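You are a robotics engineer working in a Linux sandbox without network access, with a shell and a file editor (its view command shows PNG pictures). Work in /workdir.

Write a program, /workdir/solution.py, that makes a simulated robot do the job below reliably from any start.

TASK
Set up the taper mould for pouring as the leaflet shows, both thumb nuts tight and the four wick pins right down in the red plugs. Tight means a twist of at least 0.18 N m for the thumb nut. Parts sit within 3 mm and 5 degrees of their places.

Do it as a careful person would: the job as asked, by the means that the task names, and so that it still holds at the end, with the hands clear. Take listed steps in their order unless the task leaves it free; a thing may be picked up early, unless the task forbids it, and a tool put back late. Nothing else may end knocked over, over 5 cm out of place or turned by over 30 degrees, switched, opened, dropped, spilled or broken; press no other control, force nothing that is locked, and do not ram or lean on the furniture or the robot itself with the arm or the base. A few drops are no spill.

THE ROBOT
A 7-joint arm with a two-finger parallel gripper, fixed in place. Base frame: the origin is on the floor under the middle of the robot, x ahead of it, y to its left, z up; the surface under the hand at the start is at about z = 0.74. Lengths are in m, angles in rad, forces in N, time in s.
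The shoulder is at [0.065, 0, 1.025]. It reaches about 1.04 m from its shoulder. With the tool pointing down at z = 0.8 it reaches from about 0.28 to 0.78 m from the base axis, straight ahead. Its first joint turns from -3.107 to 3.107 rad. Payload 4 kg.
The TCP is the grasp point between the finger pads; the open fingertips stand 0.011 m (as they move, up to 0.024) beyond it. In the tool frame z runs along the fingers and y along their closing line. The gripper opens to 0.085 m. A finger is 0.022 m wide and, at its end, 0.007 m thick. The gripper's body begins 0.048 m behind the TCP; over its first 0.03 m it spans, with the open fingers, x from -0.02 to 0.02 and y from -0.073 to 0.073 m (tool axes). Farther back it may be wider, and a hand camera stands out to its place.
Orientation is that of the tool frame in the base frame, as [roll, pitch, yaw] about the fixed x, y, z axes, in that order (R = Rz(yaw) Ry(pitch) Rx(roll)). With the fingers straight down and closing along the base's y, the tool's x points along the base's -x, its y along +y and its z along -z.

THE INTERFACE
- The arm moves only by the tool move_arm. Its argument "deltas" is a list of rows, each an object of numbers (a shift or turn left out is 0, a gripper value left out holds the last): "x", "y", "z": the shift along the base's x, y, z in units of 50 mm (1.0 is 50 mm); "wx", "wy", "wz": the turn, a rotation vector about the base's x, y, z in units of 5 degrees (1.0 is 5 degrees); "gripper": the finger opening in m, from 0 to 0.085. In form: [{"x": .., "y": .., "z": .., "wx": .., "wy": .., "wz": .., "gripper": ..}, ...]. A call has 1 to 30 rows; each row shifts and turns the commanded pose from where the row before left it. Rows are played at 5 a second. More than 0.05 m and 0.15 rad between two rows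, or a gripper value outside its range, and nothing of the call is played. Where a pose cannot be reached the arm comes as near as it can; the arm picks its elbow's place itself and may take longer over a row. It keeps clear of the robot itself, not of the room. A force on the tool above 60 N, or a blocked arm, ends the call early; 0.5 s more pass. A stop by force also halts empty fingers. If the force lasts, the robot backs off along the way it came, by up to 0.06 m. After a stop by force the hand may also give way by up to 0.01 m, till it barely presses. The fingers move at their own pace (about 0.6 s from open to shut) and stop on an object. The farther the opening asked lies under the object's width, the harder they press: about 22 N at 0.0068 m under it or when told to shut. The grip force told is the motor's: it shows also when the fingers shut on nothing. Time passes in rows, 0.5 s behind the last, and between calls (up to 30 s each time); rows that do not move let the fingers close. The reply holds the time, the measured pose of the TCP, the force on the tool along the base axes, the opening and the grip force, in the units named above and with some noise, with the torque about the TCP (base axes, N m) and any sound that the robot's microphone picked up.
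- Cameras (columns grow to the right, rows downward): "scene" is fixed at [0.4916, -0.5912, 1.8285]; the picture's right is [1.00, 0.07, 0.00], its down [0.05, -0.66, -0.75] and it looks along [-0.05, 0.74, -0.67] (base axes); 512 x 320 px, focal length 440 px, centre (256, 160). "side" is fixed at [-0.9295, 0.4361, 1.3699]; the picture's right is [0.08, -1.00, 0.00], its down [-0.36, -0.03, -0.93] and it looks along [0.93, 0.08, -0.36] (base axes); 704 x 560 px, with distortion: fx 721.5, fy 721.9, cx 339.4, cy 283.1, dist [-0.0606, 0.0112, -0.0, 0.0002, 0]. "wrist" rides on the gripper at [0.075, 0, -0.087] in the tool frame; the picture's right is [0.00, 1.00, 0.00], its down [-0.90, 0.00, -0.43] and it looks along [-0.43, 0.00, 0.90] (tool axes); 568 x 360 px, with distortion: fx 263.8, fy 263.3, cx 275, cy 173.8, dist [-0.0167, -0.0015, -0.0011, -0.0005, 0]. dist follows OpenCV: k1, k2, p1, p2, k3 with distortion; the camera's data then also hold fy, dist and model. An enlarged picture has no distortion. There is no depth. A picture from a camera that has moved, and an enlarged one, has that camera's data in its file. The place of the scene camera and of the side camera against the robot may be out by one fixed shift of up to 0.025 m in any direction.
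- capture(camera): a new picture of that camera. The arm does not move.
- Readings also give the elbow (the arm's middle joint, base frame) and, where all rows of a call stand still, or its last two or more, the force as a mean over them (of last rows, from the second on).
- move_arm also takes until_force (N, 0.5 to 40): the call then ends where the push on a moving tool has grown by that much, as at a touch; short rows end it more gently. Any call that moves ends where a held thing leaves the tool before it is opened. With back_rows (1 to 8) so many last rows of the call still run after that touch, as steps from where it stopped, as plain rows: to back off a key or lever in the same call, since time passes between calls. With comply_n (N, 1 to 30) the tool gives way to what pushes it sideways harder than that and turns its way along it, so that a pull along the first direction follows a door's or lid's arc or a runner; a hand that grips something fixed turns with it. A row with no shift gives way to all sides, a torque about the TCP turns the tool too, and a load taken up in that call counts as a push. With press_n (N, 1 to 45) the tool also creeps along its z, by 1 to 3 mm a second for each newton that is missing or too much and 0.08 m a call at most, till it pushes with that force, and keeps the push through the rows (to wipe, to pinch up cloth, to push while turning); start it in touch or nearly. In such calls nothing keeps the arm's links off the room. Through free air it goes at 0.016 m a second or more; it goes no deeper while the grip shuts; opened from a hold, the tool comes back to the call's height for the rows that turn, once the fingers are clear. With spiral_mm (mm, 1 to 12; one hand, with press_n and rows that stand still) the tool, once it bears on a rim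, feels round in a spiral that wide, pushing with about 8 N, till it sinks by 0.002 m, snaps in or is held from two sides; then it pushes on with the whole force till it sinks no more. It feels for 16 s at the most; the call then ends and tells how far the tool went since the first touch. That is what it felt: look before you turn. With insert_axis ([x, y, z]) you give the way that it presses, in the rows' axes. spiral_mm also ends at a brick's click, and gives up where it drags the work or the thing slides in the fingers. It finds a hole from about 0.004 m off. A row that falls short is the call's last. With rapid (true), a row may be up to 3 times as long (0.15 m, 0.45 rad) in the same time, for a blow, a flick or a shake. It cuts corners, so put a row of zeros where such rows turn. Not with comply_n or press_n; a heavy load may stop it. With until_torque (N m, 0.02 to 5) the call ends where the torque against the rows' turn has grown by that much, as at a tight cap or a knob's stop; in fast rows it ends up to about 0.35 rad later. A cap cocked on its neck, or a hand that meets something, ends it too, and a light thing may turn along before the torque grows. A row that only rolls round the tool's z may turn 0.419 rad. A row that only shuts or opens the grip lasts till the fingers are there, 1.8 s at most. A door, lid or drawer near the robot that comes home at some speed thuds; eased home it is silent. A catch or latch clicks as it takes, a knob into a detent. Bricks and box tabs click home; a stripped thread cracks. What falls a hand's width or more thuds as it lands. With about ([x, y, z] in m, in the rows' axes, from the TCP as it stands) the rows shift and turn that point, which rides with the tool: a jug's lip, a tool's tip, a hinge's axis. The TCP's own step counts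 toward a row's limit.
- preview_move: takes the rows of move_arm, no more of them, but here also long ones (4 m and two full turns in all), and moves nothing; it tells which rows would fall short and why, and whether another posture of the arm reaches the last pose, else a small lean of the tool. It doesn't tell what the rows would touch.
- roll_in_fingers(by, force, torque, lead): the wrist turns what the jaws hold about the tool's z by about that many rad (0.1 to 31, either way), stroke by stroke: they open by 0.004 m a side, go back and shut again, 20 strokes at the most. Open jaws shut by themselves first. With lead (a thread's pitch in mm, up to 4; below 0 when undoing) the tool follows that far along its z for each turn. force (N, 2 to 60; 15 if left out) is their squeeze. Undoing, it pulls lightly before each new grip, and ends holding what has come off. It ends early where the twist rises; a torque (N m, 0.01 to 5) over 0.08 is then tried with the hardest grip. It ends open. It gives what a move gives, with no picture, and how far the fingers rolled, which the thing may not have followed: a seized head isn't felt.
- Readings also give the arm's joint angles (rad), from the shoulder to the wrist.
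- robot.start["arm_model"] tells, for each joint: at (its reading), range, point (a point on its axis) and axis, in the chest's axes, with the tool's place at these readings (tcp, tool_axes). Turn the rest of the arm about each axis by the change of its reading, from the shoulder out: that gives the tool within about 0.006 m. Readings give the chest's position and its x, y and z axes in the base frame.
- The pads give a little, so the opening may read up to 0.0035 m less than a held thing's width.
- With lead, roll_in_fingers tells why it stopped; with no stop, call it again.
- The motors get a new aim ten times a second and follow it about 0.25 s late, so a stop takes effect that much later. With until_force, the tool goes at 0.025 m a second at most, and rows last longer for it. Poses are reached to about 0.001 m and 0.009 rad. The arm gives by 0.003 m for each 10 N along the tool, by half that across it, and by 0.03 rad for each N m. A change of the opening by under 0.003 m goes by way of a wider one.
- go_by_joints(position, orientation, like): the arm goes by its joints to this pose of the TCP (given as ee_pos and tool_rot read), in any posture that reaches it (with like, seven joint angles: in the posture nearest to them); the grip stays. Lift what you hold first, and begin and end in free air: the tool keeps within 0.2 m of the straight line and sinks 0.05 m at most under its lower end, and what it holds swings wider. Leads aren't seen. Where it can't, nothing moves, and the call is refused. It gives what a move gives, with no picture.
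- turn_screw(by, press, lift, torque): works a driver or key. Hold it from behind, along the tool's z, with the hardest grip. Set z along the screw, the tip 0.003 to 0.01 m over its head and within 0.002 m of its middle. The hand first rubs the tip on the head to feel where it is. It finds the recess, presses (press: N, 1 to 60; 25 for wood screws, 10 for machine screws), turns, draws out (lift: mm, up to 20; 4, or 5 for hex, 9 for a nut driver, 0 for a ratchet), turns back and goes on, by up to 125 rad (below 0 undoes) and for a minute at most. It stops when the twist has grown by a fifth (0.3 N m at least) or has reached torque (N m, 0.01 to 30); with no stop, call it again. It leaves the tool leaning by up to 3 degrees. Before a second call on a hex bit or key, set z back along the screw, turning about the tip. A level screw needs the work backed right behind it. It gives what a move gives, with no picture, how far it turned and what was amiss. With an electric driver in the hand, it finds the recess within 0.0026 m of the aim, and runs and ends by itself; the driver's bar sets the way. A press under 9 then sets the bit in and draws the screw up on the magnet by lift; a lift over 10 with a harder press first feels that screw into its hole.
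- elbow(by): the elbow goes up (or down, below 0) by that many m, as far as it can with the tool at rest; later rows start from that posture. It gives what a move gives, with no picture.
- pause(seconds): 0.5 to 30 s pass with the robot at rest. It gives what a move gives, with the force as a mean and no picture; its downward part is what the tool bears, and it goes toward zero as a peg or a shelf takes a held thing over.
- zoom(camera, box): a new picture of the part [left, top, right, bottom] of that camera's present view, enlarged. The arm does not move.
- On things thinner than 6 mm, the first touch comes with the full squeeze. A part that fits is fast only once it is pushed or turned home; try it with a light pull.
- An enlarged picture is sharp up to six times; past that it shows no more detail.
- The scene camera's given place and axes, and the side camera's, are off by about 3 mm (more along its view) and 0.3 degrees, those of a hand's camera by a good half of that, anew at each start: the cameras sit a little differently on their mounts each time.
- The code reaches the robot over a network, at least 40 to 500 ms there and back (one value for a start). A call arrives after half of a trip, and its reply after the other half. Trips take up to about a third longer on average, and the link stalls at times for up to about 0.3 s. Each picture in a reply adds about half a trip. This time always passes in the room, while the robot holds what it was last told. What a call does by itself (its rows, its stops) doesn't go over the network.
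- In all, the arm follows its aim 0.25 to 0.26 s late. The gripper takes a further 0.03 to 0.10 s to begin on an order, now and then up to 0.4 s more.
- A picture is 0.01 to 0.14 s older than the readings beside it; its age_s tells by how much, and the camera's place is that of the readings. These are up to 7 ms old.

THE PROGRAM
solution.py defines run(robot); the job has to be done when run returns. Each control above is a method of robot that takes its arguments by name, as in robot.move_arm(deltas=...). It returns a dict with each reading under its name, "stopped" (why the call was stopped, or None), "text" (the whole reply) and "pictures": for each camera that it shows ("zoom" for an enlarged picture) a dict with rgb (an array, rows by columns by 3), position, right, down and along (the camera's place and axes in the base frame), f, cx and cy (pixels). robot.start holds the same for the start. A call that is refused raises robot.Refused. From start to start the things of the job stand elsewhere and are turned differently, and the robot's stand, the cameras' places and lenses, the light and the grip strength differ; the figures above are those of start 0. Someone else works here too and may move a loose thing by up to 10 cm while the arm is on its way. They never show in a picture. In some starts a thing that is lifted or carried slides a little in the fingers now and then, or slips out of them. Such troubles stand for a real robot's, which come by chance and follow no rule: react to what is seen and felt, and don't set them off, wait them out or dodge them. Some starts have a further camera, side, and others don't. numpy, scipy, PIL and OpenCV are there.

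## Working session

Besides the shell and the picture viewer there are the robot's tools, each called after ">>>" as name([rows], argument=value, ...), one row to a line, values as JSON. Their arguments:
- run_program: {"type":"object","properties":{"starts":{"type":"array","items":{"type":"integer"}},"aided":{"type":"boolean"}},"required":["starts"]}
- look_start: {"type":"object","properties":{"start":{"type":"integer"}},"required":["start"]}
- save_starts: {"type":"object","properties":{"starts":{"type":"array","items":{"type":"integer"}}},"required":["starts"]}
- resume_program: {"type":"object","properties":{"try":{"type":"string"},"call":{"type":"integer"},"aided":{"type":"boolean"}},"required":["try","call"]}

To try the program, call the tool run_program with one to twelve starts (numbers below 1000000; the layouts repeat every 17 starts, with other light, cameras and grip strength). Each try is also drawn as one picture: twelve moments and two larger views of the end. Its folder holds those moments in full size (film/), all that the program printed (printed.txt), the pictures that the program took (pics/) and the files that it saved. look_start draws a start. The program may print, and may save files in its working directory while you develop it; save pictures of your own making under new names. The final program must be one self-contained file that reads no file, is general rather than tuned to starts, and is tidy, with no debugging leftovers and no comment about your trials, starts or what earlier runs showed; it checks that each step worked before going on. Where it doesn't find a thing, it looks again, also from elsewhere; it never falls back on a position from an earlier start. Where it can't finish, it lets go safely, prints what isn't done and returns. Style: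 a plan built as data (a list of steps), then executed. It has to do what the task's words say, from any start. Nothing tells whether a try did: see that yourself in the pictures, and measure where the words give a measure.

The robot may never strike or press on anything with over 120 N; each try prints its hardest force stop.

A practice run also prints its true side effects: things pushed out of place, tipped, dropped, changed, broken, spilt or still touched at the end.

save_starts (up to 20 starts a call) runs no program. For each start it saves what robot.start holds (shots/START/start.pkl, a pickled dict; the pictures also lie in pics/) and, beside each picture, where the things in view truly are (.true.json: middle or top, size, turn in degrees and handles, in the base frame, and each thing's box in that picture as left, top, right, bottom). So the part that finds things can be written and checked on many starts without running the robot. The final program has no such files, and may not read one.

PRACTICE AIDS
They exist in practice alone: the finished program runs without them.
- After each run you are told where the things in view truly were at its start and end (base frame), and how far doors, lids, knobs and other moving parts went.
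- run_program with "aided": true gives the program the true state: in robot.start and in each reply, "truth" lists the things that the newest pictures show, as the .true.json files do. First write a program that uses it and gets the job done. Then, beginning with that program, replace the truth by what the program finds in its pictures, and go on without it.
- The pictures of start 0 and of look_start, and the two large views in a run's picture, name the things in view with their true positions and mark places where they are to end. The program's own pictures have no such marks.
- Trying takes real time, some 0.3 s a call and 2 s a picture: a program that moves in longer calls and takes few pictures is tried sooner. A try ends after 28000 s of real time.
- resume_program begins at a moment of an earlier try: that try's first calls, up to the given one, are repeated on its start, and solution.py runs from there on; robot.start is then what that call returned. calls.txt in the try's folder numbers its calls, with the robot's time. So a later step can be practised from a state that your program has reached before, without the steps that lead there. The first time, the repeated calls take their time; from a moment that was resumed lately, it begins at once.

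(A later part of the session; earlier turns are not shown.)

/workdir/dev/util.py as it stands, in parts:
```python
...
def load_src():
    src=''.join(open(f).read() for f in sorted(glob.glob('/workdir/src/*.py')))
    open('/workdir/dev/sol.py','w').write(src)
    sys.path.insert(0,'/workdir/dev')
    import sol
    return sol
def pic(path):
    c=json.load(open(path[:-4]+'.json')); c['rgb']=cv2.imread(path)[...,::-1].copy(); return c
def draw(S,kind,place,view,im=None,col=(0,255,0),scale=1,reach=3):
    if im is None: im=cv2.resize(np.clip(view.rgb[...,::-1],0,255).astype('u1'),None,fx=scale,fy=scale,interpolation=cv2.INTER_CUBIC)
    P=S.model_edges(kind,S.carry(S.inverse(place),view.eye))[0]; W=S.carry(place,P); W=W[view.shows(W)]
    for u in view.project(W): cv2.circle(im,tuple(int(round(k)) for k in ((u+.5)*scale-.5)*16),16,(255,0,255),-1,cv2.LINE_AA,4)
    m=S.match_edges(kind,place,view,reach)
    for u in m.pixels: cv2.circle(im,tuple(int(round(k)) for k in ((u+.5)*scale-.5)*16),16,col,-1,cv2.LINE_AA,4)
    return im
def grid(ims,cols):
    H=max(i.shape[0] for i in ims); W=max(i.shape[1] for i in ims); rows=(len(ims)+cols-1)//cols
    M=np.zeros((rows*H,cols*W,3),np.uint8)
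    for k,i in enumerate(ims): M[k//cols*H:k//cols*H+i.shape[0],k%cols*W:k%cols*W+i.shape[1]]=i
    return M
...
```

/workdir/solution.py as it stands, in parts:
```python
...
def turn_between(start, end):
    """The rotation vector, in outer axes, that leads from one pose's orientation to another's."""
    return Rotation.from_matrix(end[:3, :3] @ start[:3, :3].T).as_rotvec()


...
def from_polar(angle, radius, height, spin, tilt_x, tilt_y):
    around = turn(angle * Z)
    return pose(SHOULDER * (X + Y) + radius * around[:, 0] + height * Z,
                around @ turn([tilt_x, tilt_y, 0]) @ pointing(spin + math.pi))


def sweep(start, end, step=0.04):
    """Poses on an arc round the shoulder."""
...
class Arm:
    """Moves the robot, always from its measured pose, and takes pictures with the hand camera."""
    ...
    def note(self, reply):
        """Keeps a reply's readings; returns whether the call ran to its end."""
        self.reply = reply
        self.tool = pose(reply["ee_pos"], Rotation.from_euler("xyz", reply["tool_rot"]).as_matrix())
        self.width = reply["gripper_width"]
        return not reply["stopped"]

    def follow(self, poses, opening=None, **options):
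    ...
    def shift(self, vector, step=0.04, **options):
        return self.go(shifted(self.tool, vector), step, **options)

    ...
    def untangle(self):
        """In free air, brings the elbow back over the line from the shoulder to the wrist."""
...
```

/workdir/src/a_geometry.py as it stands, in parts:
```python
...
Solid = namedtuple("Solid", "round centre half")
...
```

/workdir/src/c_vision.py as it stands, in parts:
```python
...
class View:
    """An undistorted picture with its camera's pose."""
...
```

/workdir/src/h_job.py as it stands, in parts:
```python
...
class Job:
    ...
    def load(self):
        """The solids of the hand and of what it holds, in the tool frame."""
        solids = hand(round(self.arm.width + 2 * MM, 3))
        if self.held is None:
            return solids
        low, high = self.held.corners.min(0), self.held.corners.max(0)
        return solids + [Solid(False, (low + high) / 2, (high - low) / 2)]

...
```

```bash
cd /workdir; f=runs/014_start61/trace.txt; grep -n "calib\|stock\|cpu\|!!\|REFUSED" $f | cut -c1-330; awk '/> choose .*head/{n++} n>=1' $f | cut -c1-210
```

```text
25:   calib 5 [ 0.1  2.2  2.7] [ 1.4 -0.0 -0.2] q0.97 err [ 0.0  0.2  0.5]
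26:   stock [] leaflet True [('head', 3, 1), ('guide', 3, 5), ('plug', 2, 0), ('plug', 2, 0), ('plug', 1, 1), ('plug', 2, 1), ('nut', 2, 1), ('nut', 73, 0), ('tube', 3, 0), ('tube', 2, 0), ('tube', 3, 0), ('tube', 3, 0), ('pin', 4, 1), ('pin', 4, 1), ('pin', 4, 1), ('pin', 4, 1)]
347:!! Setback the base has moved
350:!! Unfinished held
> choose ('head', 0)
> take ('head', [629.0, 241.0, 742.0], 1)
   #255 t536 move[19]  p [ 628.3  240.0  938.4] F [-0.4  0.4  1.0] w56.6 j3 -1.1 j7 0.7 
     fit head pics [257] q0.98 d [-1.1  0.4  0.4] rot [ 0.1  0.4 -0.0] foot-2.0 err [ 0.6 -0.9 -2.0] i64
     fit head pics [257] q0.96 d [-0.2  0.4 -0.0] rot [ 0.0 -0.0  0.0] foot-0.0 err [ 0.5 -0.5 -0.0] i65
   #258 t543 move[8] {'until_force': 6} p [ 628.4  241.6  809.8] F [ 0.3 -0.2  0.2] w56.6 j3 -1.0 j7 0.6 
     fit head pics [257, 259] q0.97 d [-0.1 -0.4 -1.4] rot [ 0.1 -0.4 -0.0] foot-1.4 err [ 0.3 -0.8 -1.4] i66
     fit head pics [257, 259] q0.93 d [-0.1  0.3 -0.0] rot [ 0.0 -0.0 -0.0] foot-0.0 err [ 0.3 -0.5 -0.0] i67
   #260 t546 move[6] {'until_force': 6} p [ 626.2  241.6  765.9] F [ 0.6  1.0 -0.5] w56.6 j3 -1.0 j7 0.6 
   #261 t548 move[2] {'until_force': 6} p [ 627.1  241.3  766.1] F [-0.6 -0.7 -0.1] w56.6 j3 -1.0 j7 0.6 
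   #262 t549 move[2]  p [ 627.7  242.0  766.3] F [-0.3  0.6  0.1] w48.2 j3 -1.0 j7 0.6 
   #263 t550 move[4]  p [ 627.4  242.0  805.1] F [-0.7 -0.8 -3.7] w48.2 j3 -1.0 j7 0.6 
> set_in ('head', 0)
   #264 t556 move[24]  p [448.3 -88.1 943.4] F [ 0.3 -0.5 -3.3] w48.2 j3 -1.0 j7 -0.2 
> check_base
     fit base pics [265] q0.78 d [ 1.1 -0.0 -0.0] rot [ 0.0 -0.0 -0.0] foot-0.2 err [ 1.1  0.2  0.5] i68
> look_in_hand
     fit head pics [266] q0.84 d [ 0.1  0.5  1.3] rot [ 0.3 -0.1  0.3] foot175.8 err [-0.1 -0.3 -1.2] i69
   #267 t559 move[8]  p [ 450.6 -157.7  942.9] F [ 0.2 -0.2 -3.4] w48.2 j3 -1.0 j7 -0.1 
   #268 t561 move[2] {'until_force': 6} p [ 450.2 -157.2  929.1] F [-0.6 -0.3 -4.3] w48.2 j3 -1.0 j7 -0.1 
> look_in_hand
     fit head pics [269] q0.82 d [-0.0 -0.0 -0.1] rot [ 0.0 -0.0 -0.1] foot161.6 err [-0.2 -0.4 -1.4] i70
   #270 t562 move[2] {'until_force': 6} p [ 451.0 -158.0  924.2] F [-0.1  0.3 -3.2] w48.2 j3 -1.0 j7 -0.1 
   #271 t564 move[2] {'until_force': 6} p [ 449.9 -157.1  924.1] F [ 0.9 -0.5 -3.2] w48.2 j3 -1.0 j7 -0.1 
   #272 t565 move[2] {'until_force': 6} p [ 450.8 -157.9  923.9] F [ 0.9  0.5 -4.1] w48.2 j3 -1.0 j7 -0.1 
   #273 t566 move[2] {'until_force': 6} p [ 450.4 -157.7  924.4] F [-0.2 -0.1 -3.4] w48.2 j3 -1.0 j7 -0.1 
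   #274 t567 move[2] {'until_force': 6} p [ 450.3 -157.7  924.3] F [-0.1  0.0 -3.6] w48.2 j3 -1.0 j7 -0.1 
   #275 t568 move[2] {'until_force': 6} p [ 450.5 -157.7  924.1] F [ 0.5  0.1 -2.9] w48.2 j3 -1.0 j7 -0.1 
   #276 t573 move[21] {'until_force': 5} p [ 450.1 -157.3  876.7] F [-0.3 -0.3  0.4] w48.2 j3 -0.9 j7 -0.2 
> let_go
   #277 t575 move[2]  p [ 449.9 -157.3  876.8] F [ 0.1 -0.1  0.0] w55.3 j3 -0.9 j7 -0.2 
   #278 t576 move[5]  p [ 450.1 -157.6  919.6] F [ 0.2  0.5  0.0] w55.3 j3 -0.9 j7 -0.1 
> check_seat ('head', 0)
     fit head pics [279] q0.94 d [-0.3 -0.2 -1.2] rot [-0.2 -0.2 -0.1] foot108.6 err [-0.3  0.0 -1.4] i71
> choose ('guide', 0)
> take ('guide', [651.0, -392.0, 754.0], 5)
   #280 t581 move[18]  p [ 648.9 -390.6  937.4] F [-0.8  1.3 -0.4] w37.7 j3 -0.4 j7 -1.1 
     fit guide pics [282] q1.00 d [ 0.2  1.0 -0.1] rot [ 0.4 -0.1  0.0] foot10.0 err [ 0.1 -0.7 -2.0] i72
     fit guide pics [282] q1.00 d [-0.3  0.0  0.0] rot [ 0.0 -0.0  0.0] foot10.0 err [-0.2 -0.6 -2.0] i73
   #283 t589 move[8] {'until_force': 6} p [ 650.7 -390.9  806.0] F [ 0.0 -0.3 -0.2] w37.7 j3 -0.4 j7 -1.1 
     fit guide pics [282, 284] q0.99 d [ 0.0  0.1  0.2] rot [-0.0 -0.2  0.0] foot10.2 err [-0.2 -0.5 -1.8] i74
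     fit guide pics [282, 284] q0.99 d [-0.0  0.0  0.0] rot [ 0.0 -0.0  0.0] foot10.2 err [-0.2 -0.5 -1.8] i75
   #285 t591 move[4] {'until_force': 6} p [ 650.6 -390.3  777.8] F [ 0.1  0.3 -0.2] w37.7 j3 -0.4 j7 -1.1 
   #286 t593 move[2]  p [ 650.7 -390.3  778.0] F [ 1.1 -0.2 -0.2] w19.9 j3 -0.4 j7 -1.1 
   #287 t594 move[4]  p [ 650.5 -390.4  817.7] F [-0.2  0.2 -0.3] w19.9 j3 -0.4 j7 -1.1 
> set_in ('guide', 0)
   #288 t599 move[22]  p [448.0 -87.9 942.9] F [-0.1  0.7 -0.2] w19.9 j3 -1.0 j7 -0.2 
> check_base
     fit base pics [289] q0.46 d [ 0.4 -0.1 -0.0] rot [-0.0  0.0 -0.1] foot-0.2 err [ 0.4  0.1  0.5] i76
!! Setback the base has moved
> recover
   #290 t602 move[5]  p [447.6 -87.5 994.0] F [ 0.8  0.1 -0.6] w19.9 j3 -1.0 j7 -0.2 
!! Unfinished held
```

```bash
cd /workdir; cat > dev/exp2.py <<'E'
def run(robot):
    np.set_printoptions(precision=2,suppress=True,linewidth=200,sign=' ',floatmode='fixed')
    F=open('log.txt','w')
    arm=Arm(robot); arm.shift(0.08*Z); arm.untangle()
    arm.follow(sweep(arm.tool,from_polar(0.3,0.42,1.12,0.3,0,0)))
    ref=arm.tool.copy(); cmd=np.zeros(3)
    def mv(tag,d,n=1,tail=1,**k):
        nonlocal cmd
        d=np.array(d,float); cmd=cmd+d
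        arm.note(robot.move_arm(deltas=[dict(x=d[0]/50/n,y=d[1]/50/n,z=d[2]/50/n)]*n+[{}]*tail,**k))
        print(tag,d,'err',(arm.tool[:3,3]-ref[:3,3])*1e3-cmd,'rot',turn_between(ref,arm.tool)*1e3,file=F)
    for k in range(4): mv('zero',[0,0,0])
    for k in range(8): mv('tiny',[0.001,0,0])
    for k in range(8): mv('0.1 ',[0.1,0,0])
    for k in range(8): mv('+-.5',[0.5*(-1)**k,0,0])
    for k in range(8): mv('z-1 ',[0,0,-1])
    for k in range(8): mv('uf.5',[0.5*(-1)**k,0,0],until_force=6)
    for k in range(8): mv('z20 ',[0,0,-20*(-1)**k],n=8,until_force=6)
    for k in range(6): mv('z20t',[0,0,-20*(-1)**k],n=8,tail=5)
    for k in range(6): mv('z20n',[0,0,-20*(-1)**k],n=1,tail=0)
    for k in range(6): mv('x90 ',[90*(-1)**k,0,0],n=3)
    print(arm.reply['text'],file=F)
E
cat src/[a-f]*.py dev/exp2.py > solution.py
```

```text
(no output)
```

>>> run_program(starts=[57], aided=true)

```text
start 57: the program ran to its end; ended at 110 s after 73 calls; force stops 0; side effects: none; picture: runs/015_start57/film.png
truly, at the start (base frame, m): mould base middle [0.478, -0.075, 0.817], turned 14.0 degrees; tip plug middle [0.51, 0.46, 0.752], turned 57.0 degrees; tip plug middle [0.337, 0.279, 0.752], turned -122.0 degrees; tip plug middle [0.581, 0.129, 0.752], turned -147.0 degrees; tip plug middle [0.525, 0.053, 0.752], turned -164.0 degrees; mould tube middle [0.764, 0.303, 0.785], turned 77.0 degrees; mould tube middle [0.345, 0.4, 0.785], turned -29.0 degrees; mould tube middle [0.477, 0.332, 0.785], turned 56.0 degrees; mould tube middle [0.437, 0.092, 0.785], turned -162.0 degrees; pouring head middle [0.641, 0.264, 0.752], turned -90.0 degrees; pin guide middle [0.646, -0.321, 0.756], turned -91.0 degrees; wick pin middle [0.558, -0.209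, 0.812], turned -91.0 degrees; wick pin middle [0.557, -0.259, 0.812], turned -91.0 degrees; wick pin middle [0.553, -0.308, 0.812], turned -91.0 degrees; wick pin middle [0.552, -0.358, 0.812], turned -91.0 degrees; thumb nut middle [0.467, -0.254, 0.747], turned -89.0 degrees
truly, at the end (base frame, m): mould base middle [0.478, -0.075, 0.817], turned 14.0 degrees; tip plug middle [0.51, 0.46, 0.752], turned 57.0 degrees; tip plug middle [0.337, 0.279, 0.752], turned -122.0 degrees; tip plug middle [0.581, 0.129, 0.752], turned -147.0 degrees; tip plug middle [0.525, 0.053, 0.752], turned -164.0 degrees; mould tube middle [0.764, 0.303, 0.785], turned 77.0 degrees; mould tube middle [0.345, 0.4, 0.785], turned -29.0 degrees; mould tube middle [0.477, 0.332, 0.785], turned 56.0 degrees; mould tube middle [0.437, 0.092, 0.785], turned -162.0 degrees; pouring head middle [0.641, 0.264, 0.752], turned -90.0 degrees; pin guide middle [0.646, -0.321, 0.756], turned -91.0 degrees; wick pin middle [0.558, -0.209, 0.812], turned -91.0 degrees; wick pin middle [0.557, -0.259, 0.812], turned -91.0 degrees; wick pin middle [0.553, -0.308, 0.812], turned -91.0 degrees; wick pin middle [0.552, -0.358, 0.812], turned -91.0 degrees; thumb nut middle [0.467, -0.254, 0.747], turned -89.0 degrees
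```

```bash
cd /workdir; cat runs/015_start57/log.txt; grep -h "stopped in" runs/011_start10/printed.txt | head -0
```

```text
zero [ 0.00  0.00  0.00] err [ 0.00 -0.20  0.10] rot [ 0.00  0.00  2.00]
zero [ 0.00  0.00  0.00] err [ 0.00 -0.20  0.10] rot [ 0.00  0.00  2.00]
zero [ 0.00  0.00  0.00] err [ 0.00 -0.20  0.10] rot [ 0.00  0.00  2.00]
zero [ 0.00  0.00  0.00] err [ 0.00 -0.20  0.10] rot [ 0.00  0.00  2.00]
tiny [ 0.00  0.00  0.00] err [-0.00 -0.20  0.10] rot [ 0.00  0.00  2.00]
tiny [ 0.00  0.00  0.00] err [-0.00 -0.20  0.10] rot [ 0.00  0.00  0.00]
tiny [ 0.00  0.00  0.00] err [-0.00 -0.20  0.10] rot [ 0.00  0.00  2.00]
tiny [ 0.00  0.00  0.00] err [-0.00 -0.20  0.10] rot [ 0.00  0.00  2.00]
tiny [ 0.00  0.00  0.00] err [-0.01 -0.20  0.10] rot [ 0.00  0.00  0.00]
tiny [ 0.00  0.00  0.00] err [-0.01 -0.20  0.10] rot [ 0.00  0.00  2.00]
tiny [ 0.00  0.00  0.00] err [-0.01 -0.20  0.10] rot [ 0.00  0.00  0.00]
tiny [ 0.00  0.00  0.00] err [-0.01 -0.20  0.10] rot [ 0.00  0.00  2.00]
0.1  [ 0.10  0.00  0.00] err [-0.11 -0.20  0.10] rot [ 0.00  0.00  2.00]
0.1  [ 0.10  0.00  0.00] err [-0.21 -0.20  0.10] rot [ 0.00  0.00  2.00]
0.1  [ 0.10  0.00  0.00] err [-0.31 -0.20  0.10] rot [ 0.00  0.00  2.00]
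0.1  [ 0.10  0.00  0.00] err [-0.41 -0.20  0.10] rot [ 0.00  0.00  0.00]
0.1  [ 0.10  0.00  0.00] err [-0.51 -0.20  0.10] rot [ 0.00  0.00  2.00]
0.1  [ 0.10  0.00  0.00] err [-0.61 -0.20  0.10] rot [ 0.00  0.00  2.00]
0.1  [ 0.10  0.00  0.00] err [ 0.29 -0.80  0.10] rot [ 0.00  0.00  0.00]
0.1  [ 0.10  0.00  0.00] err [ 0.09 -0.70  0.10] rot [ 0.00  0.00  0.00]
+-.5 [ 0.50  0.00  0.00] err [-0.41 -0.70  0.10] rot [ 0.00  0.00  0.00]
+-.5 [-0.50  0.00  0.00] err [ 0.09 -0.70  0.10] rot [ 0.00  0.00  0.00]
+-.5 [ 0.50  0.00  0.00] err [-0.41 -0.70  0.10] rot [ 0.00  0.00  2.00]
+-.5 [-0.50  0.00  0.00] err [ 0.09 -0.70  0.10] rot [ 0.00  0.00  0.00]
+-.5 [ 0.50  0.00  0.00] err [-0.41 -0.70  0.10] rot [ 0.00  0.00  2.00]
+-.5 [-0.50  0.00  0.00] err [ 0.09 -0.70  0.10] rot [ 0.00  0.00  0.00]
+-.5 [ 0.50  0.00  0.00] err [ 0.29 -0.40  0.10] rot [ 0.00  0.00  0.00]
+-.5 [-0.50  0.00  0.00] err [ 0.79 -0.40  0.20] rot [ 0.00  0.00  0.00]
z-1  [ 0.00  0.00 -1.00] err [ 0.79 -0.40  0.20] rot [ 0.00  0.00  0.00]
z-1  [ 0.00  0.00 -1.00] err [ 0.79 -0.20  0.10] rot [ 0.00  0.00  0.00]
z-1  [ 0.00  0.00 -1.00] err [ 0.39 -0.60  0.60] rot [ 0.00  0.00  2.00]
z-1  [ 0.00  0.00 -1.00] err [ 0.39 -0.70  0.40] rot [ 0.00  0.00  2.00]
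z-1  [ 0.00  0.00 -1.00] err [ 0.39 -0.70  0.40] rot [ 0.00  0.00  2.00]
z-1  [ 0.00  0.00 -1.00] err [ 0.39 -0.50  0.40] rot [ 0.00  0.00  0.00]
z-1  [ 0.00  0.00 -1.00] err [ 0.49 -0.70  0.30] rot [ 0.00  0.00  0.00]
z-1  [ 0.00  0.00 -1.00] err [ 0.39 -0.70  0.50] rot [ 0.00  0.00  2.00]
uf.5 [ 0.50  0.00  0.00] err [-0.11 -0.80  0.50] rot [ 0.00  0.00  2.00]
uf.5 [-0.50  0.00  0.00] err [ 0.39 -0.80  0.50] rot [ 0.00  0.00  0.00]
uf.5 [ 0.50  0.00  0.00] err [-0.11 -0.80  0.50] rot [ 0.00  0.00  0.00]
uf.5 [-0.50  0.00  0.00] err [ 0.39 -0.70  0.50] rot [ 0.00  0.00  2.00]
uf.5 [ 0.50  0.00  0.00] err [-0.11 -0.70  0.50] rot [ 0.00  0.00  0.00]
uf.5 [-0.50  0.00  0.00] err [ 0.39 -0.80  0.50] rot [ 0.00  0.00  0.00]
uf.5 [ 0.50  0.00  0.00] err [-0.11 -0.70  0.50] rot [ 0.00  0.00  2.00]
uf.5 [-0.50  0.00  0.00] err [ 0.39 -0.70  0.50] rot [ 0.00  0.00  0.00]
z20  [  0.00   0.00 -20.00] err [ 0.29 -0.60  0.80] rot [ 0.00  0.00  2.00]
z20  [  0.00   0.00  20.00] err [-0.01 -0.60  0.50] rot [ 0.00  0.00  0.00]
z20  [  0.00   0.00 -20.00] err [ 0.29 -0.80  0.20] rot [ 0.00  0.00  2.00]
z20  [  0.00   0.00  20.00] err [ 0.19  0.00 -0.30] rot [ 0.00  0.00  2.00]
z20  [  0.00   0.00 -20.00] err [ 0.69 -0.20 -0.30] rot [ 0.00  0.00  2.00]
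z20  [  0.00   0.00  20.00] err [-0.01 -0.50  0.80] rot [ 0.00  0.00  0.00]
z20  [  0.00   0.00 -20.00] err [-0.01 -0.30 -0.00] rot [ 0.00  0.00  2.00]
z20  [  0.00   0.00  20.00] err [ 0.29 -0.40  0.30] rot [ 0.00  0.00  2.00]
z20t [  0.00   0.00 -20.00] err [-0.01 -0.60  0.60] rot [ 0.00  0.00  2.00]
z20t [  0.00   0.00  20.00] err [ 0.59 -0.10  0.40] rot [ 0.00  0.00  2.00]
z20t [  0.00   0.00 -20.00] err [ 0.39 -0.20  1.00] rot [ 0.00  0.00  2.00]
z20t [  0.00   0.00  20.00] err [-0.01 -0.20  0.30] rot [ 0.00  0.00  2.00]
z20t [  0.00   0.00 -20.00] err [ 0.39 -0.60  0.10] rot [ 0.00  0.00  0.00]
z20t [  0.00   0.00  20.00] err [ 0.19 -0.60  0.40] rot [ 0.00  0.00  2.00]
z20n [  0.00   0.00 -20.00] err [ 0.29 -0.90 -0.30] rot [-1.12  1.66 -0.00]
z20n [  0.00   0.00  20.00] err [-0.41 -0.70 -0.00] rot [ 1.12 -1.66 -0.00]
z20n [  0.00   0.00 -20.00] err [-0.21 -0.80 -0.20] rot [ 0.00  0.00  2.00]
z20n [  0.00   0.00  20.00] err [-0.21 -0.80  0.40] rot [ 1.12 -1.66 -0.00]
z20n [  0.00   0.00 -20.00] err [ 0.39 -0.20 -0.50] rot [-1.12  1.66  2.00]
z20n [  0.00   0.00  20.00] err [-0.31 -0.40 -0.60] rot [ 0.00  0.00  0.00]
x90  [ 90.00   0.00   0.00] err [ 0.39 -1.40 -0.40] rot [ 0.54  2.78 -0.00]
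x90  [-90.00   0.00   0.00] err [-0.21  0.20 -0.60] rot [ 1.12 -1.66  2.00]
x90  [ 90.00   0.00   0.00] err [-0.41 -0.70 -1.00] rot [ 0.54  2.78 -0.00]
x90  [-90.00   0.00   0.00] err [-0.21 -1.00 -1.10] rot [ 0.00  0.00  2.00]
x90  [ 90.00   0.00   0.00] err [ 0.79 -0.50 -1.00] rot [ 0.54  2.78 -0.00]
x90  [-90.00   0.00   0.00] err [-0.21  0.50  0.10] rot [ 1.12 -1.66  2.00]
clock: 110.2
ee_pos: [0.4611, 0.1251, 1.1115]
tool_rot: [3.138, -0.002, 0.595]
wrist_force: [-0.3, 0.2, 0.3]
moment: [0.04, 0.03, 0.02]
gripper_width: 0.0853
grip_force: 0.0
joint angles: [0.417, 0.251, 0.157, 1.358, -0.035, 1.534, 0.332]
elbow: [0.159, 0.039, 1.4324]
joints allow a turn about the tool's z of: [4.189, -2.793]
chest position: [0.0001, -0.0002, 1.0248]
chest axes: [[1.0, 0.0, 0.0], [0.0, 1.0, 0.0], [0.0, 0.0, 1.0]]
```

```bash
cd /workdir; cat > dev/stat.py <<'E'
import sys,re,glob,numpy as np,collections
np.set_printoptions(precision=1,suppress=True,sign=' ',floatmode='fixed',linewidth=200)
G=collections.defaultdict(list)
for f in [f for a in sys.argv[1:] for f in glob.glob(f'/workdir/runs/{a}*/trace.txt')]:
    ctx='';k=0
    for l in open(f):
        if l.startswith('>'): ctx=l.split()[1]; k=0
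        m=re.match(r'\s+fit (\w+) pics .*q([\d.]+) d \[(.*?)\] rot \[(.*?)\] foot(\S+) err (\[.*?\])?',l)
        if m:
            k+=1
            e=[float(x) for x in m[6][1:-1].split()] if m[6] else [np.nan]*3
            G[(ctx,m[1],k if ctx=='take' else 0)].append([float(m[2]),*map(float,m[3].split()),*map(float,m[4].split()),*e])
for key in sorted(G):
    if key[2] in(1,2): continue
    A=np.array(G[key]); print('%-12s %-5s %d n%3d q min %.2f med %.2f'%(*key,len(A),A[:,0].min(),np.median(A[:,0])),'d',A[:,1:4].mean(0),A[:,1:4].std(0),'rot',A[:,4:7].mean(0),A[:,4:7].std(0),'err',np.nanmedian(A[:,7:],0),np.nanmedian(abs(A[:,7:]-np.nanmedian(A[:,7:],0)),0)*1.5)
E
python3 dev/stat.py 014; grep -h -A1 "until_force': 5" runs/014*/trace.txt | grep -v "^--\|let_go" | cut -c1-175
cat >> dev/util.py <<'E'
def fits(S,run):
    K={k.name:k for k in S.SIGNS}; out=[]
    for k,g,p,s,r,vs in pickle.load(open(f'/workdir/runs/{run}/fits.pkl','rb')):
        def mk(vs=vs):
            V=[]
            for n,c,sc in vs:
                v=S.View(pic(f'/workdir/runs/{run}/pics/{n:03d}_zoom.png')); v.camera=c; v.screens=[(a,[S.Solid(*x) for x in b]) for a,b in sc]; V.append(v)
            return V
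        out.append((K[k],g,p,s,r,mk))
    return out
E
cat > dev/show.py <<'E'
import sys; sys.path.insert(0,'/workdir/dev')
from util import *
S=load_src(); ims=[]
for a in sys.argv[1:]:
    run,idx=a.split(':'); F=fits(S,run)
    for i in idx.split(','):
        k,g,p,s,r,mk=F[int(i)]; v=mk()[-1]; im=draw(S,k,p,v,scale=640/v.size[0]); cv2.putText(im,f'{run} i{i}',(5,15),0,.5,(255,255,255)); ims.append(im)
cv2.imwrite('/tmp/show.png',grid(ims,2 if len(ims)<5 else 3)); print('ok')
E
python3 dev/show.py 014_start57:6 014_start61:76,68,69
```

```text
check_base   base  0 n 19 q min 0.46 med 0.93 d [ 0.4 -0.0  0.0] [ 0.5  0.2  0.0] rot [ 0.0  0.0  0.0] [ 0.0  0.0  0.1] err [ 0.5  0.2  0.5] [ 0.5  0.2  0.0]
check_seat   head  0 n  2 q min 0.94 med 0.94 d [-0.0 -0.2 -1.2] [ 0.2  0.0  0.1] rot [-0.1 -0.2  0.1] [ 0.2  0.1  0.2] err [-0.4  0.0 -1.4] [ 0.2  0.0  0.0]
check_seat   plug  0 n  8 q min 0.66 med 0.99 d [ 0.3 -0.2 -0.1] [ 0.4  0.4  0.8] rot [-0.9 -0.8  0.0] [ 0.2  0.3  0.0] err [ 0.3 -0.4 -0.7] [ 0.1  0.4  0.2]
check_seat   tube  0 n  8 q min 0.93 med 0.98 d [-0.3 -0.4 -1.3] [ 0.4  0.4  0.1] rot [ 0.2  0.2  0.0] [ 0.1  0.1  0.0] err [ 0.0  0.2 -1.4] [ 0.2  0.4  0.2]
look_in_hand head  0 n  4 q min 0.81 med 0.83 d [-0.1  0.2  1.7] [ 0.2  0.2  2.2] rot [ 0.1  0.2  0.1] [ 0.2  0.3  0.1] err [-0.2 -0.5 -1.3] [ 0.1  0.2  0.2]
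look_in_hand plug  0 n 16 q min 0.91 med 0.94 d [-0.8  0.1  1.1] [ 0.9  0.3  1.2] rot [ 0.1  0.3  0.0] [ 0.2  0.3  0.0] err [-1.2  0.6 -2.5] [ 0.5  0.4  0.3]
look_in_hand tube  0 n 17 q min 0.65 med 0.72 d [-0.6  0.1  0.8] [ 1.0  0.4  1.3] rot [ 0.1 -0.1  0.0] [ 0.2  0.4  0.0] err [-0.4  0.1 -1.7] [ 0.3  0.3  0.3]
take         guide 3 n  1 q min 0.99 med 0.99 d [ 0.0  0.1  0.2] [ 0.0  0.0  0.0] rot [ 0.0 -0.2  0.0] [ 0.0  0.0  0.0] err [-0.2 -0.5 -1.8] [ 0.0  0.0  0.0]
take         guide 4 n  1 q min 0.99 med 0.99 d [ 0.0  0.0  0.0] [ 0.0  0.0  0.0] rot [ 0.0  0.0  0.0] [ 0.0  0.0  0.0] err [-0.2 -0.5 -1.8] [ 0.0  0.0  0.0]
take         head  3 n  2 q min 0.97 med 0.97 d [ 0.0 -0.3 -1.5] [ 0.1  0.1  0.1] rot [ 0.1 -0.3  0.0] [ 0.0  0.1  0.0] err [ 0.4 -0.5 -1.5] [ 0.2  0.5  0.2]
take         head  4 n  2 q min 0.91 med 0.92 d [-0.1  0.3  0.0] [ 0.0  0.0  0.0] rot [ 0.0  0.0  0.0] [ 0.0  0.0  0.0] err [ 0.4 -0.2  0.0] [ 0.2  0.5  0.0]
take         plug  3 n  8 q min 0.86 med 0.93 d [-0.2 -0.2 -0.8] [ 0.1  0.2  0.5] rot [-0.5  0.9  0.0] [ 0.4  0.5  0.0] err [ 0.1 -0.2 -0.9] [ 0.3  0.1  0.5]
take         plug  4 n  8 q min 0.86 med 0.92 d [ 0.3  0.1  0.0] [ 0.2  0.2  0.0] rot [ 0.0  0.0  0.0] [ 0.0  0.0  0.0] err [ 0.3 -0.1 -0.1] [ 0.1  0.1  0.0]
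take         tube  3 n  9 q min 0.77 med 0.88 d [-0.8 -0.4 -1.4] [ 0.2  0.3  0.5] rot [-0.2  0.5  0.0] [ 0.2  0.1  0.0] err [-0.1 -0.3 -1.3] [ 0.5  0.3  0.6]
take         tube  4 n  9 q min 0.75 med 0.84 d [ 0.9  0.4  0.0] [ 0.3  0.4  0.0] rot [ 0.0  0.0  0.0] [ 0.0  0.0  0.0] err [ 0.6  0.2  0.0] [ 0.6  0.5  0.0]
   #166 t264 move[6] {'until_force': 5} p [457.4 -79.8 786.8] F [ 0.3  0.1  0.3] w28.8 j3 -1.0 j7 -1.0 stopped in row 5: the force on the tool changed by as much as was asked;
   #167 t282 move[5] {'press_n': 12, 'spiral_mm': 2.5} p [457.5 -80.7 782.0] F [-4.7  3.4  8.8] w28.8 j3 -0.9 j7 -0.9  the tool went since the first touch: [0.0, -0.0005, -0.0
   #190 t324 move[6] {'until_force': 5} p [501.3 -68.9 784.6] F [-0.3  0.4 -1.0] w28.4 j3 -0.9 j7 -0.9 stopped in row 5: the force on the tool changed by as much as was asked;
   #215 t370 move[6] {'until_force': 5} p [413.5 -91.8 787.0] F [-2.2  0.6 -1.3] w28.7 j3 -0.8 j7 -1.1 stopped in row 5: the force on the tool changed by as much as was asked;
   #216 t387 move[5] {'press_n': 12, 'spiral_mm': 2.5} p [412.1 -92.7 781.8] F [ 0.9  4.3  6.1] w28.7 j3 -0.8 j7 -1.1  the tool went since the first touch: [-0.0012, -0.0008, 
   #245 t438 move[6] {'until_force': 5} p [546.4 -58.0 785.7] F [-0.5 -0.2 -0.3] w28.7 j3 -0.8 j7 -1.1 stopped in row 6: the force on the tool changed by as much as was asked;
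   #269 t481 move[8] {'until_force': 5} p [456.0 -80.8 856.0] F [-0.6 -0.5  0.0] w26.4 j3 -1.0 j7 -0.8 stopped in row 8: the force on the tool changed by as much as was asked;
   #294 t521 move[8] {'until_force': 5} p [502.3 -69.4 855.7] F [ 0.0  0.1  2.1] w25.9 j3 -1.0 j7 -0.8 
   #319 t564 move[8] {'until_force': 5} p [412.4 -92.4 856.7] F [ 0.7  0.4  0.8] w25.2 j3 -1.0 j7 -0.8 stopped in row 8: the force on the tool changed by as much as was asked;
   #358 t640 move[8] {'until_force': 5} p [545.8 -57.6 856.2] F [ 0.5 -0.5  0.4] w25.9 j3 -1.0 j7 -0.5 
   #382 t682 move[21] {'until_force': 5} p [479.5 -74.6 880.9] F [-3.7  0.0 -0.9] w48.0 j3 -1.1 j7 -0.3 
   #77 t166 move[6] {'until_force': 5} p [ 428.9 -159.4  786.1] F [-0.2 -0.8  0.2] w28.7 j3 -0.8 j7 -0.9 stopped in row 5: the force on the tool changed by as much as was aske
   #102 t216 move[6] {'until_force': 5} p [ 475.1 -158.3  786.7] F [-0.2  0.5  0.4] w28.7 j3 -0.8 j7 -0.9 stopped in row 5: the force on the tool changed by as much as was ask
   #103 t233 move[5] {'press_n': 12, 'spiral_mm': 2.5} p [ 474.3 -156.9  781.8] F [-0.9 -0.3  7.6] w28.7 j3 -0.8 j7 -0.8  the tool went since the first touch: [-0.0007, 0.0012
   #127 t278 move[6] {'until_force': 5} p [ 382.6 -161.7  787.8] F [ 0.5  0.0  0.0] w28.9 j3 -0.7 j7 -1.0 stopped in row 5: the force on the tool changed by as much as was ask
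   #128 t288 move[5] {'press_n': 12, 'spiral_mm': 2.5} p [ 382.3 -160.3  783.2] F [-0.3 -0.8  0.8] w28.9 j3 -0.7 j7 -1.0 stopped in row 5: it sank and bears again, or is held 
   #152 t333 move[7] {'until_force': 5} p [ 519.9 -156.3  785.4] F [-0.8  0.1  0.2] w28.7 j3 -0.7 j7 -1.0 stopped in row 5: the force on the tool changed by as much as was ask
   #153 t342 move[5] {'press_n': 12, 'spiral_mm': 2.5} p [ 518.6 -155.7  781.8] F [-0.6 -0.6  1.1] w28.7 j3 -0.7 j7 -1.0 stopped in row 5: it sank and bears again, or is held 
   #178 t388 move[8] {'until_force': 5} p [ 429.0 -158.8  860.9] F [ 0.4  0.6 -1.3] w25.0 j3 -0.8 j7 -0.7 stopped in row 7: the force on the tool changed by as much as was ask
   #179 t406 move[5] {'press_n': 12, 'spiral_mm': 2.5} p [ 427.4 -159.9  853.8] F [ 1.9  1.2  6.6] w25.0 j3 -0.8 j7 -0.6  the tool went since the first touch: [-0.002, -0.0002
   #203 t447 move[8] {'until_force': 5} p [ 473.9 -157.0  856.1] F [ 0.3 -0.7  0.7] w25.1 j3 -0.7 j7 -0.6 stopped in row 8: the force on the tool changed by as much as was ask
   #227 t488 move[8] {'until_force': 5} p [ 381.0 -160.5  856.4] F [ 0.5  0.4  0.8] w25.7 j3 -0.7 j7 -0.6 stopped in row 8: the force on the tool changed by as much as was ask
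   #251 t528 move[8] {'until_force': 5} p [ 520.4 -156.7  856.4] F [-0.1  0.2  3.1] w25.7 j3 -0.8 j7 -0.4 
   #276 t573 move[21] {'until_force': 5} p [ 450.1 -157.3  876.7] F [-0.3 -0.3  0.4] w48.2 j3 -0.9 j7 -0.2 Traceback (most recent call last):
  File "/workdir/dev/show.py", line 7, in <module>
    k,g,p,s,r,mk=F[int(i)]; v=mk()[-1]; im=draw(S,k,p,v,scale=640/v.size[0]); cv2.putText(im,f'{run} i{i}',(5,15),0,.5,(255,255,255)); ims.append(im)
                              ~~^^
  File "/workdir/dev/util.py", line 35, in mk
    v=S.View(pic(f'/workdir/runs/{run}/pics/{n:03d}_zoom.png')); v.camera=c; v.screens=[(a,[S.Solid(*x) for x in b]) for a,b in sc]; V.append(v)
             ~~~^^^^^^^^^^^^^^^^^^^^^^^^^^^^^^^^^^^^^^^^^^^^^^
  File "/workdir/dev/util.py", line 11, in pic
    c=json.load(open(path[:-4]+'.json')); c['rgb']=cv2.imread(path)[...,::-1].copy(); return c
                ~~~~^^^^^^^^^^^^^^^^^^^
FileNotFoundError: [Errno 2] No such file or directory: '/workdir/runs/014_start57/pics/159_zoom.json'
```

```bash
cd /workdir; ls runs/014_start57/pics | wc -l; ls runs/014_start57/pics | grep png | tr '\n' ' '; echo; ls runs/014_start61/pics | grep png | tr '\n' ' '; du -sh runs/014*; ls runs/014_start57; df -h /workdir | tail -1; head -12 runs/014_start57/calls.txt
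```

```text
318
000_scene.png 000_side.png 000_wrist.png 007_zoom.png 008_zoom.png 010_zoom.png 012_zoom.png 014_zoom.png 015_zoom.png 017_zoom.png 018_zoom.png 021_zoom.png 022_zoom.png 024_zoom.png 025_zoom.png 027_zoom.png 028_zoom.png 031_zoom.png 032_zoom.png 034_zoom.png 035_zoom.png 037_zoom.png 038_zoom.png 041_zoom.png 042_zoom.png 044_zoom.png 045_zoom.png 047_zoom.png 048_zoom.png 051_zoom.png 052_zoom.png 056_zoom.png 059_zoom.png 062_zoom.png 065_zoom.png 069_zoom.png 073_zoom.png 074_zoom.png 076_zoom.png 077_zoom.png 080_zoom.png 081_zoom.png 083_zoom.png 084_zoom.png 086_zoom.png 087_zoom.png 089_zoom.png 090_zoom.png 093_zoom.png 094_zoom.png 096_zoom.png 097_zoom.png 099_zoom.png 100_zoom.png 102_zoom.png 103_zoom.png 106_zoom.png 107_zoom.png 109_zoom.png 110_zoom.png 112_zoom.png 113_zoom.png 115_zoom.png 116_zoom.png 119_zoom.png 120_zoom.png 122_zoom.png 123_zoom.png 125_zoom.png 126_zoom.png 128_zoom.png 129_zoom.png 131_zoom.png 132_zoom.png 135_zoom.png 136_zoom.png 138_zoom.png 139_zoom.png 141_zoom.png 142_zoom.png 144_zoom.png 145_zoom.png 148_zoom.png 149_zoom.png 151_zoom.png 152_zoom.png 154_zoom.png 155_zoom.png 157_zoom.png 158_zoom.png 160_zoom.png 161_zoom.png 164_zoom.png 165_zoom.png 167_zoom.png 176_zoom.png 177_zoom.png 181_zoom.png 193_zoom.png 195_zoom.png 196_zoom.png 199_zoom.png 206_zoom.png 207_zoom.png 211_zoom.png 218_zoom.png 220_zoom.png 221_zoom.png 224_zoom.png 230_zoom.png 231_zoom.png 235_zoom.png 247_zoom.png 249_zoom.png 250_zoom.png 252_zoom.png 263_zoom.png 264_zoom.png 268_zoom.png 278_zoom.png 280_zoom.png 281_zoom.png 283_zoom.png 289_zoom.png 290_zoom.png 293_zoom.png 304_zoom.png 306_zoom.png 307_zoom.png 309_zoom.png 315_zoom.png 316_zoom.png 320_zoom.png 330_zoom.png 332_zoom.png 333_zoom.png 335_zoom.png 342_zoom.png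 343_zoom.png 346_zoom.png 357_zoom.png 359_zoom.png 360_zoom.png 362_zoom.png 367_zoom.png 374_zoom.png 375_zoom.png 377_zoom.png 383_zoom.png 384_zoom.png 388_zoom.png 398_zoom.png 400_zoom.png 401_zoom.png 403_zoom.png 409_zoom.png 410_zoom.png 413_zoom.png 423_zoom.png 
000_scene.png 000_side.png 000_wrist.png 005_zoom.png 006_zoom.png 009_zoom.png 010_zoom.png 012_zoom.png 013_zoom.png 015_zoom.png 016_zoom.png 019_zoom.png 020_zoom.png 022_zoom.png 023_zoom.png 026_zoom.png 027_zoom.png 029_zoom.png 030_zoom.png 032_zoom.png 033_zoom.png 036_zoom.png 037_zoom.png 039_zoom.png 040_zoom.png 043_zoom.png 044_zoom.png 046_zoom.png 047_zoom.png 049_zoom.png 050_zoom.png 055_zoom.png 058_zoom.png 061_zoom.png 064_zoom.png 068_zoom.png 071_zoom.png 072_zoom.png 074_zoom.png 081_zoom.png 082_zoom.png 086_zoom.png 097_zoom.png 100_zoom.png 101_zoom.png 103_zoom.png 111_zoom.png 112_zoom.png 115_zoom.png 128_zoom.png 130_zoom.png 131_zoom.png 134_zoom.png 139_zoom.png 140_zoom.png 144_zoom.png 156_zoom.png 158_zoom.png 159_zoom.png 161_zoom.png 167_zoom.png 168_zoom.png 172_zoom.png 184_zoom.png 186_zoom.png 187_zoom.png 189_zoom.png 196_zoom.png 197_zoom.png 200_zoom.png 213_zoom.png 215_zoom.png 216_zoom.png 218_zoom.png 224_zoom.png 225_zoom.png 228_zoom.png 238_zoom.png 241_zoom.png 242_zoom.png 244_zoom.png 249_zoom.png 250_zoom.png 254_zoom.png 264_zoom.png 266_zoom.png 267_zoom.png 269_zoom.png 275_zoom.png 276_zoom.png 279_zoom.png 289_zoom.png 292_zoom.png 293_zoom.png 295_zoom.png 301_zoom.png 302_zoom.png 305_zoom.png 316_zoom.png 318_zoom.png 319_zoom.png 321_zoom.png 327_zoom.png 44M	runs/014_start57
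32M	runs/014_start61
calls.txt
film
film.png
fits.pkl
pics
printed.txt
solution.py
trace.txt
/dev/vda        252G  2.0G   80G   3% /
1 1.3 s move_arm
2 5.2 s go_by_joints
3 11.9 s move_arm
4 14.7 s move_arm
5 14.9 s zoom
6 15.2 s zoom
7 16.9 s move_arm
8 17.1 s zoom
9 17.3 s zoom
10 18.9 s move_arm
11 19.1 s zoom
12 19.3 s zoom
```

```bash
cd /workdir; python3 - <<'E'
p='/workdir/dev/util.py'; s=open(p).read()
s=s.replace("""    K={k.name:k for k in S.SIGNS}; out=[]
""","""    K={k.name:k for k in S.SIGNS}; out=[]; P=zooms(run)
""").replace("pic(f'/workdir/runs/{run}/pics/{n:03d}_zoom.png')","pic(P[n])")
s+='''
def zooms(run):
    files=sorted(glob.glob(f'/workdir/runs/{run}/pics/*_zoom.png'),key=lambda f:int(os.path.basename(f).split('_')[0]))
    calls=[int(l.split()[0]) for l in open(f'/workdir/runs/{run}/calls.txt') if l.strip().endswith('zoom')]
    return dict(zip(calls[len(calls)-len(files):],files))
'''
open(p,'w').write(s)
E
python3 dev/show.py 014_start57:6 014_start61:76,68,69
```

```text
ok
```

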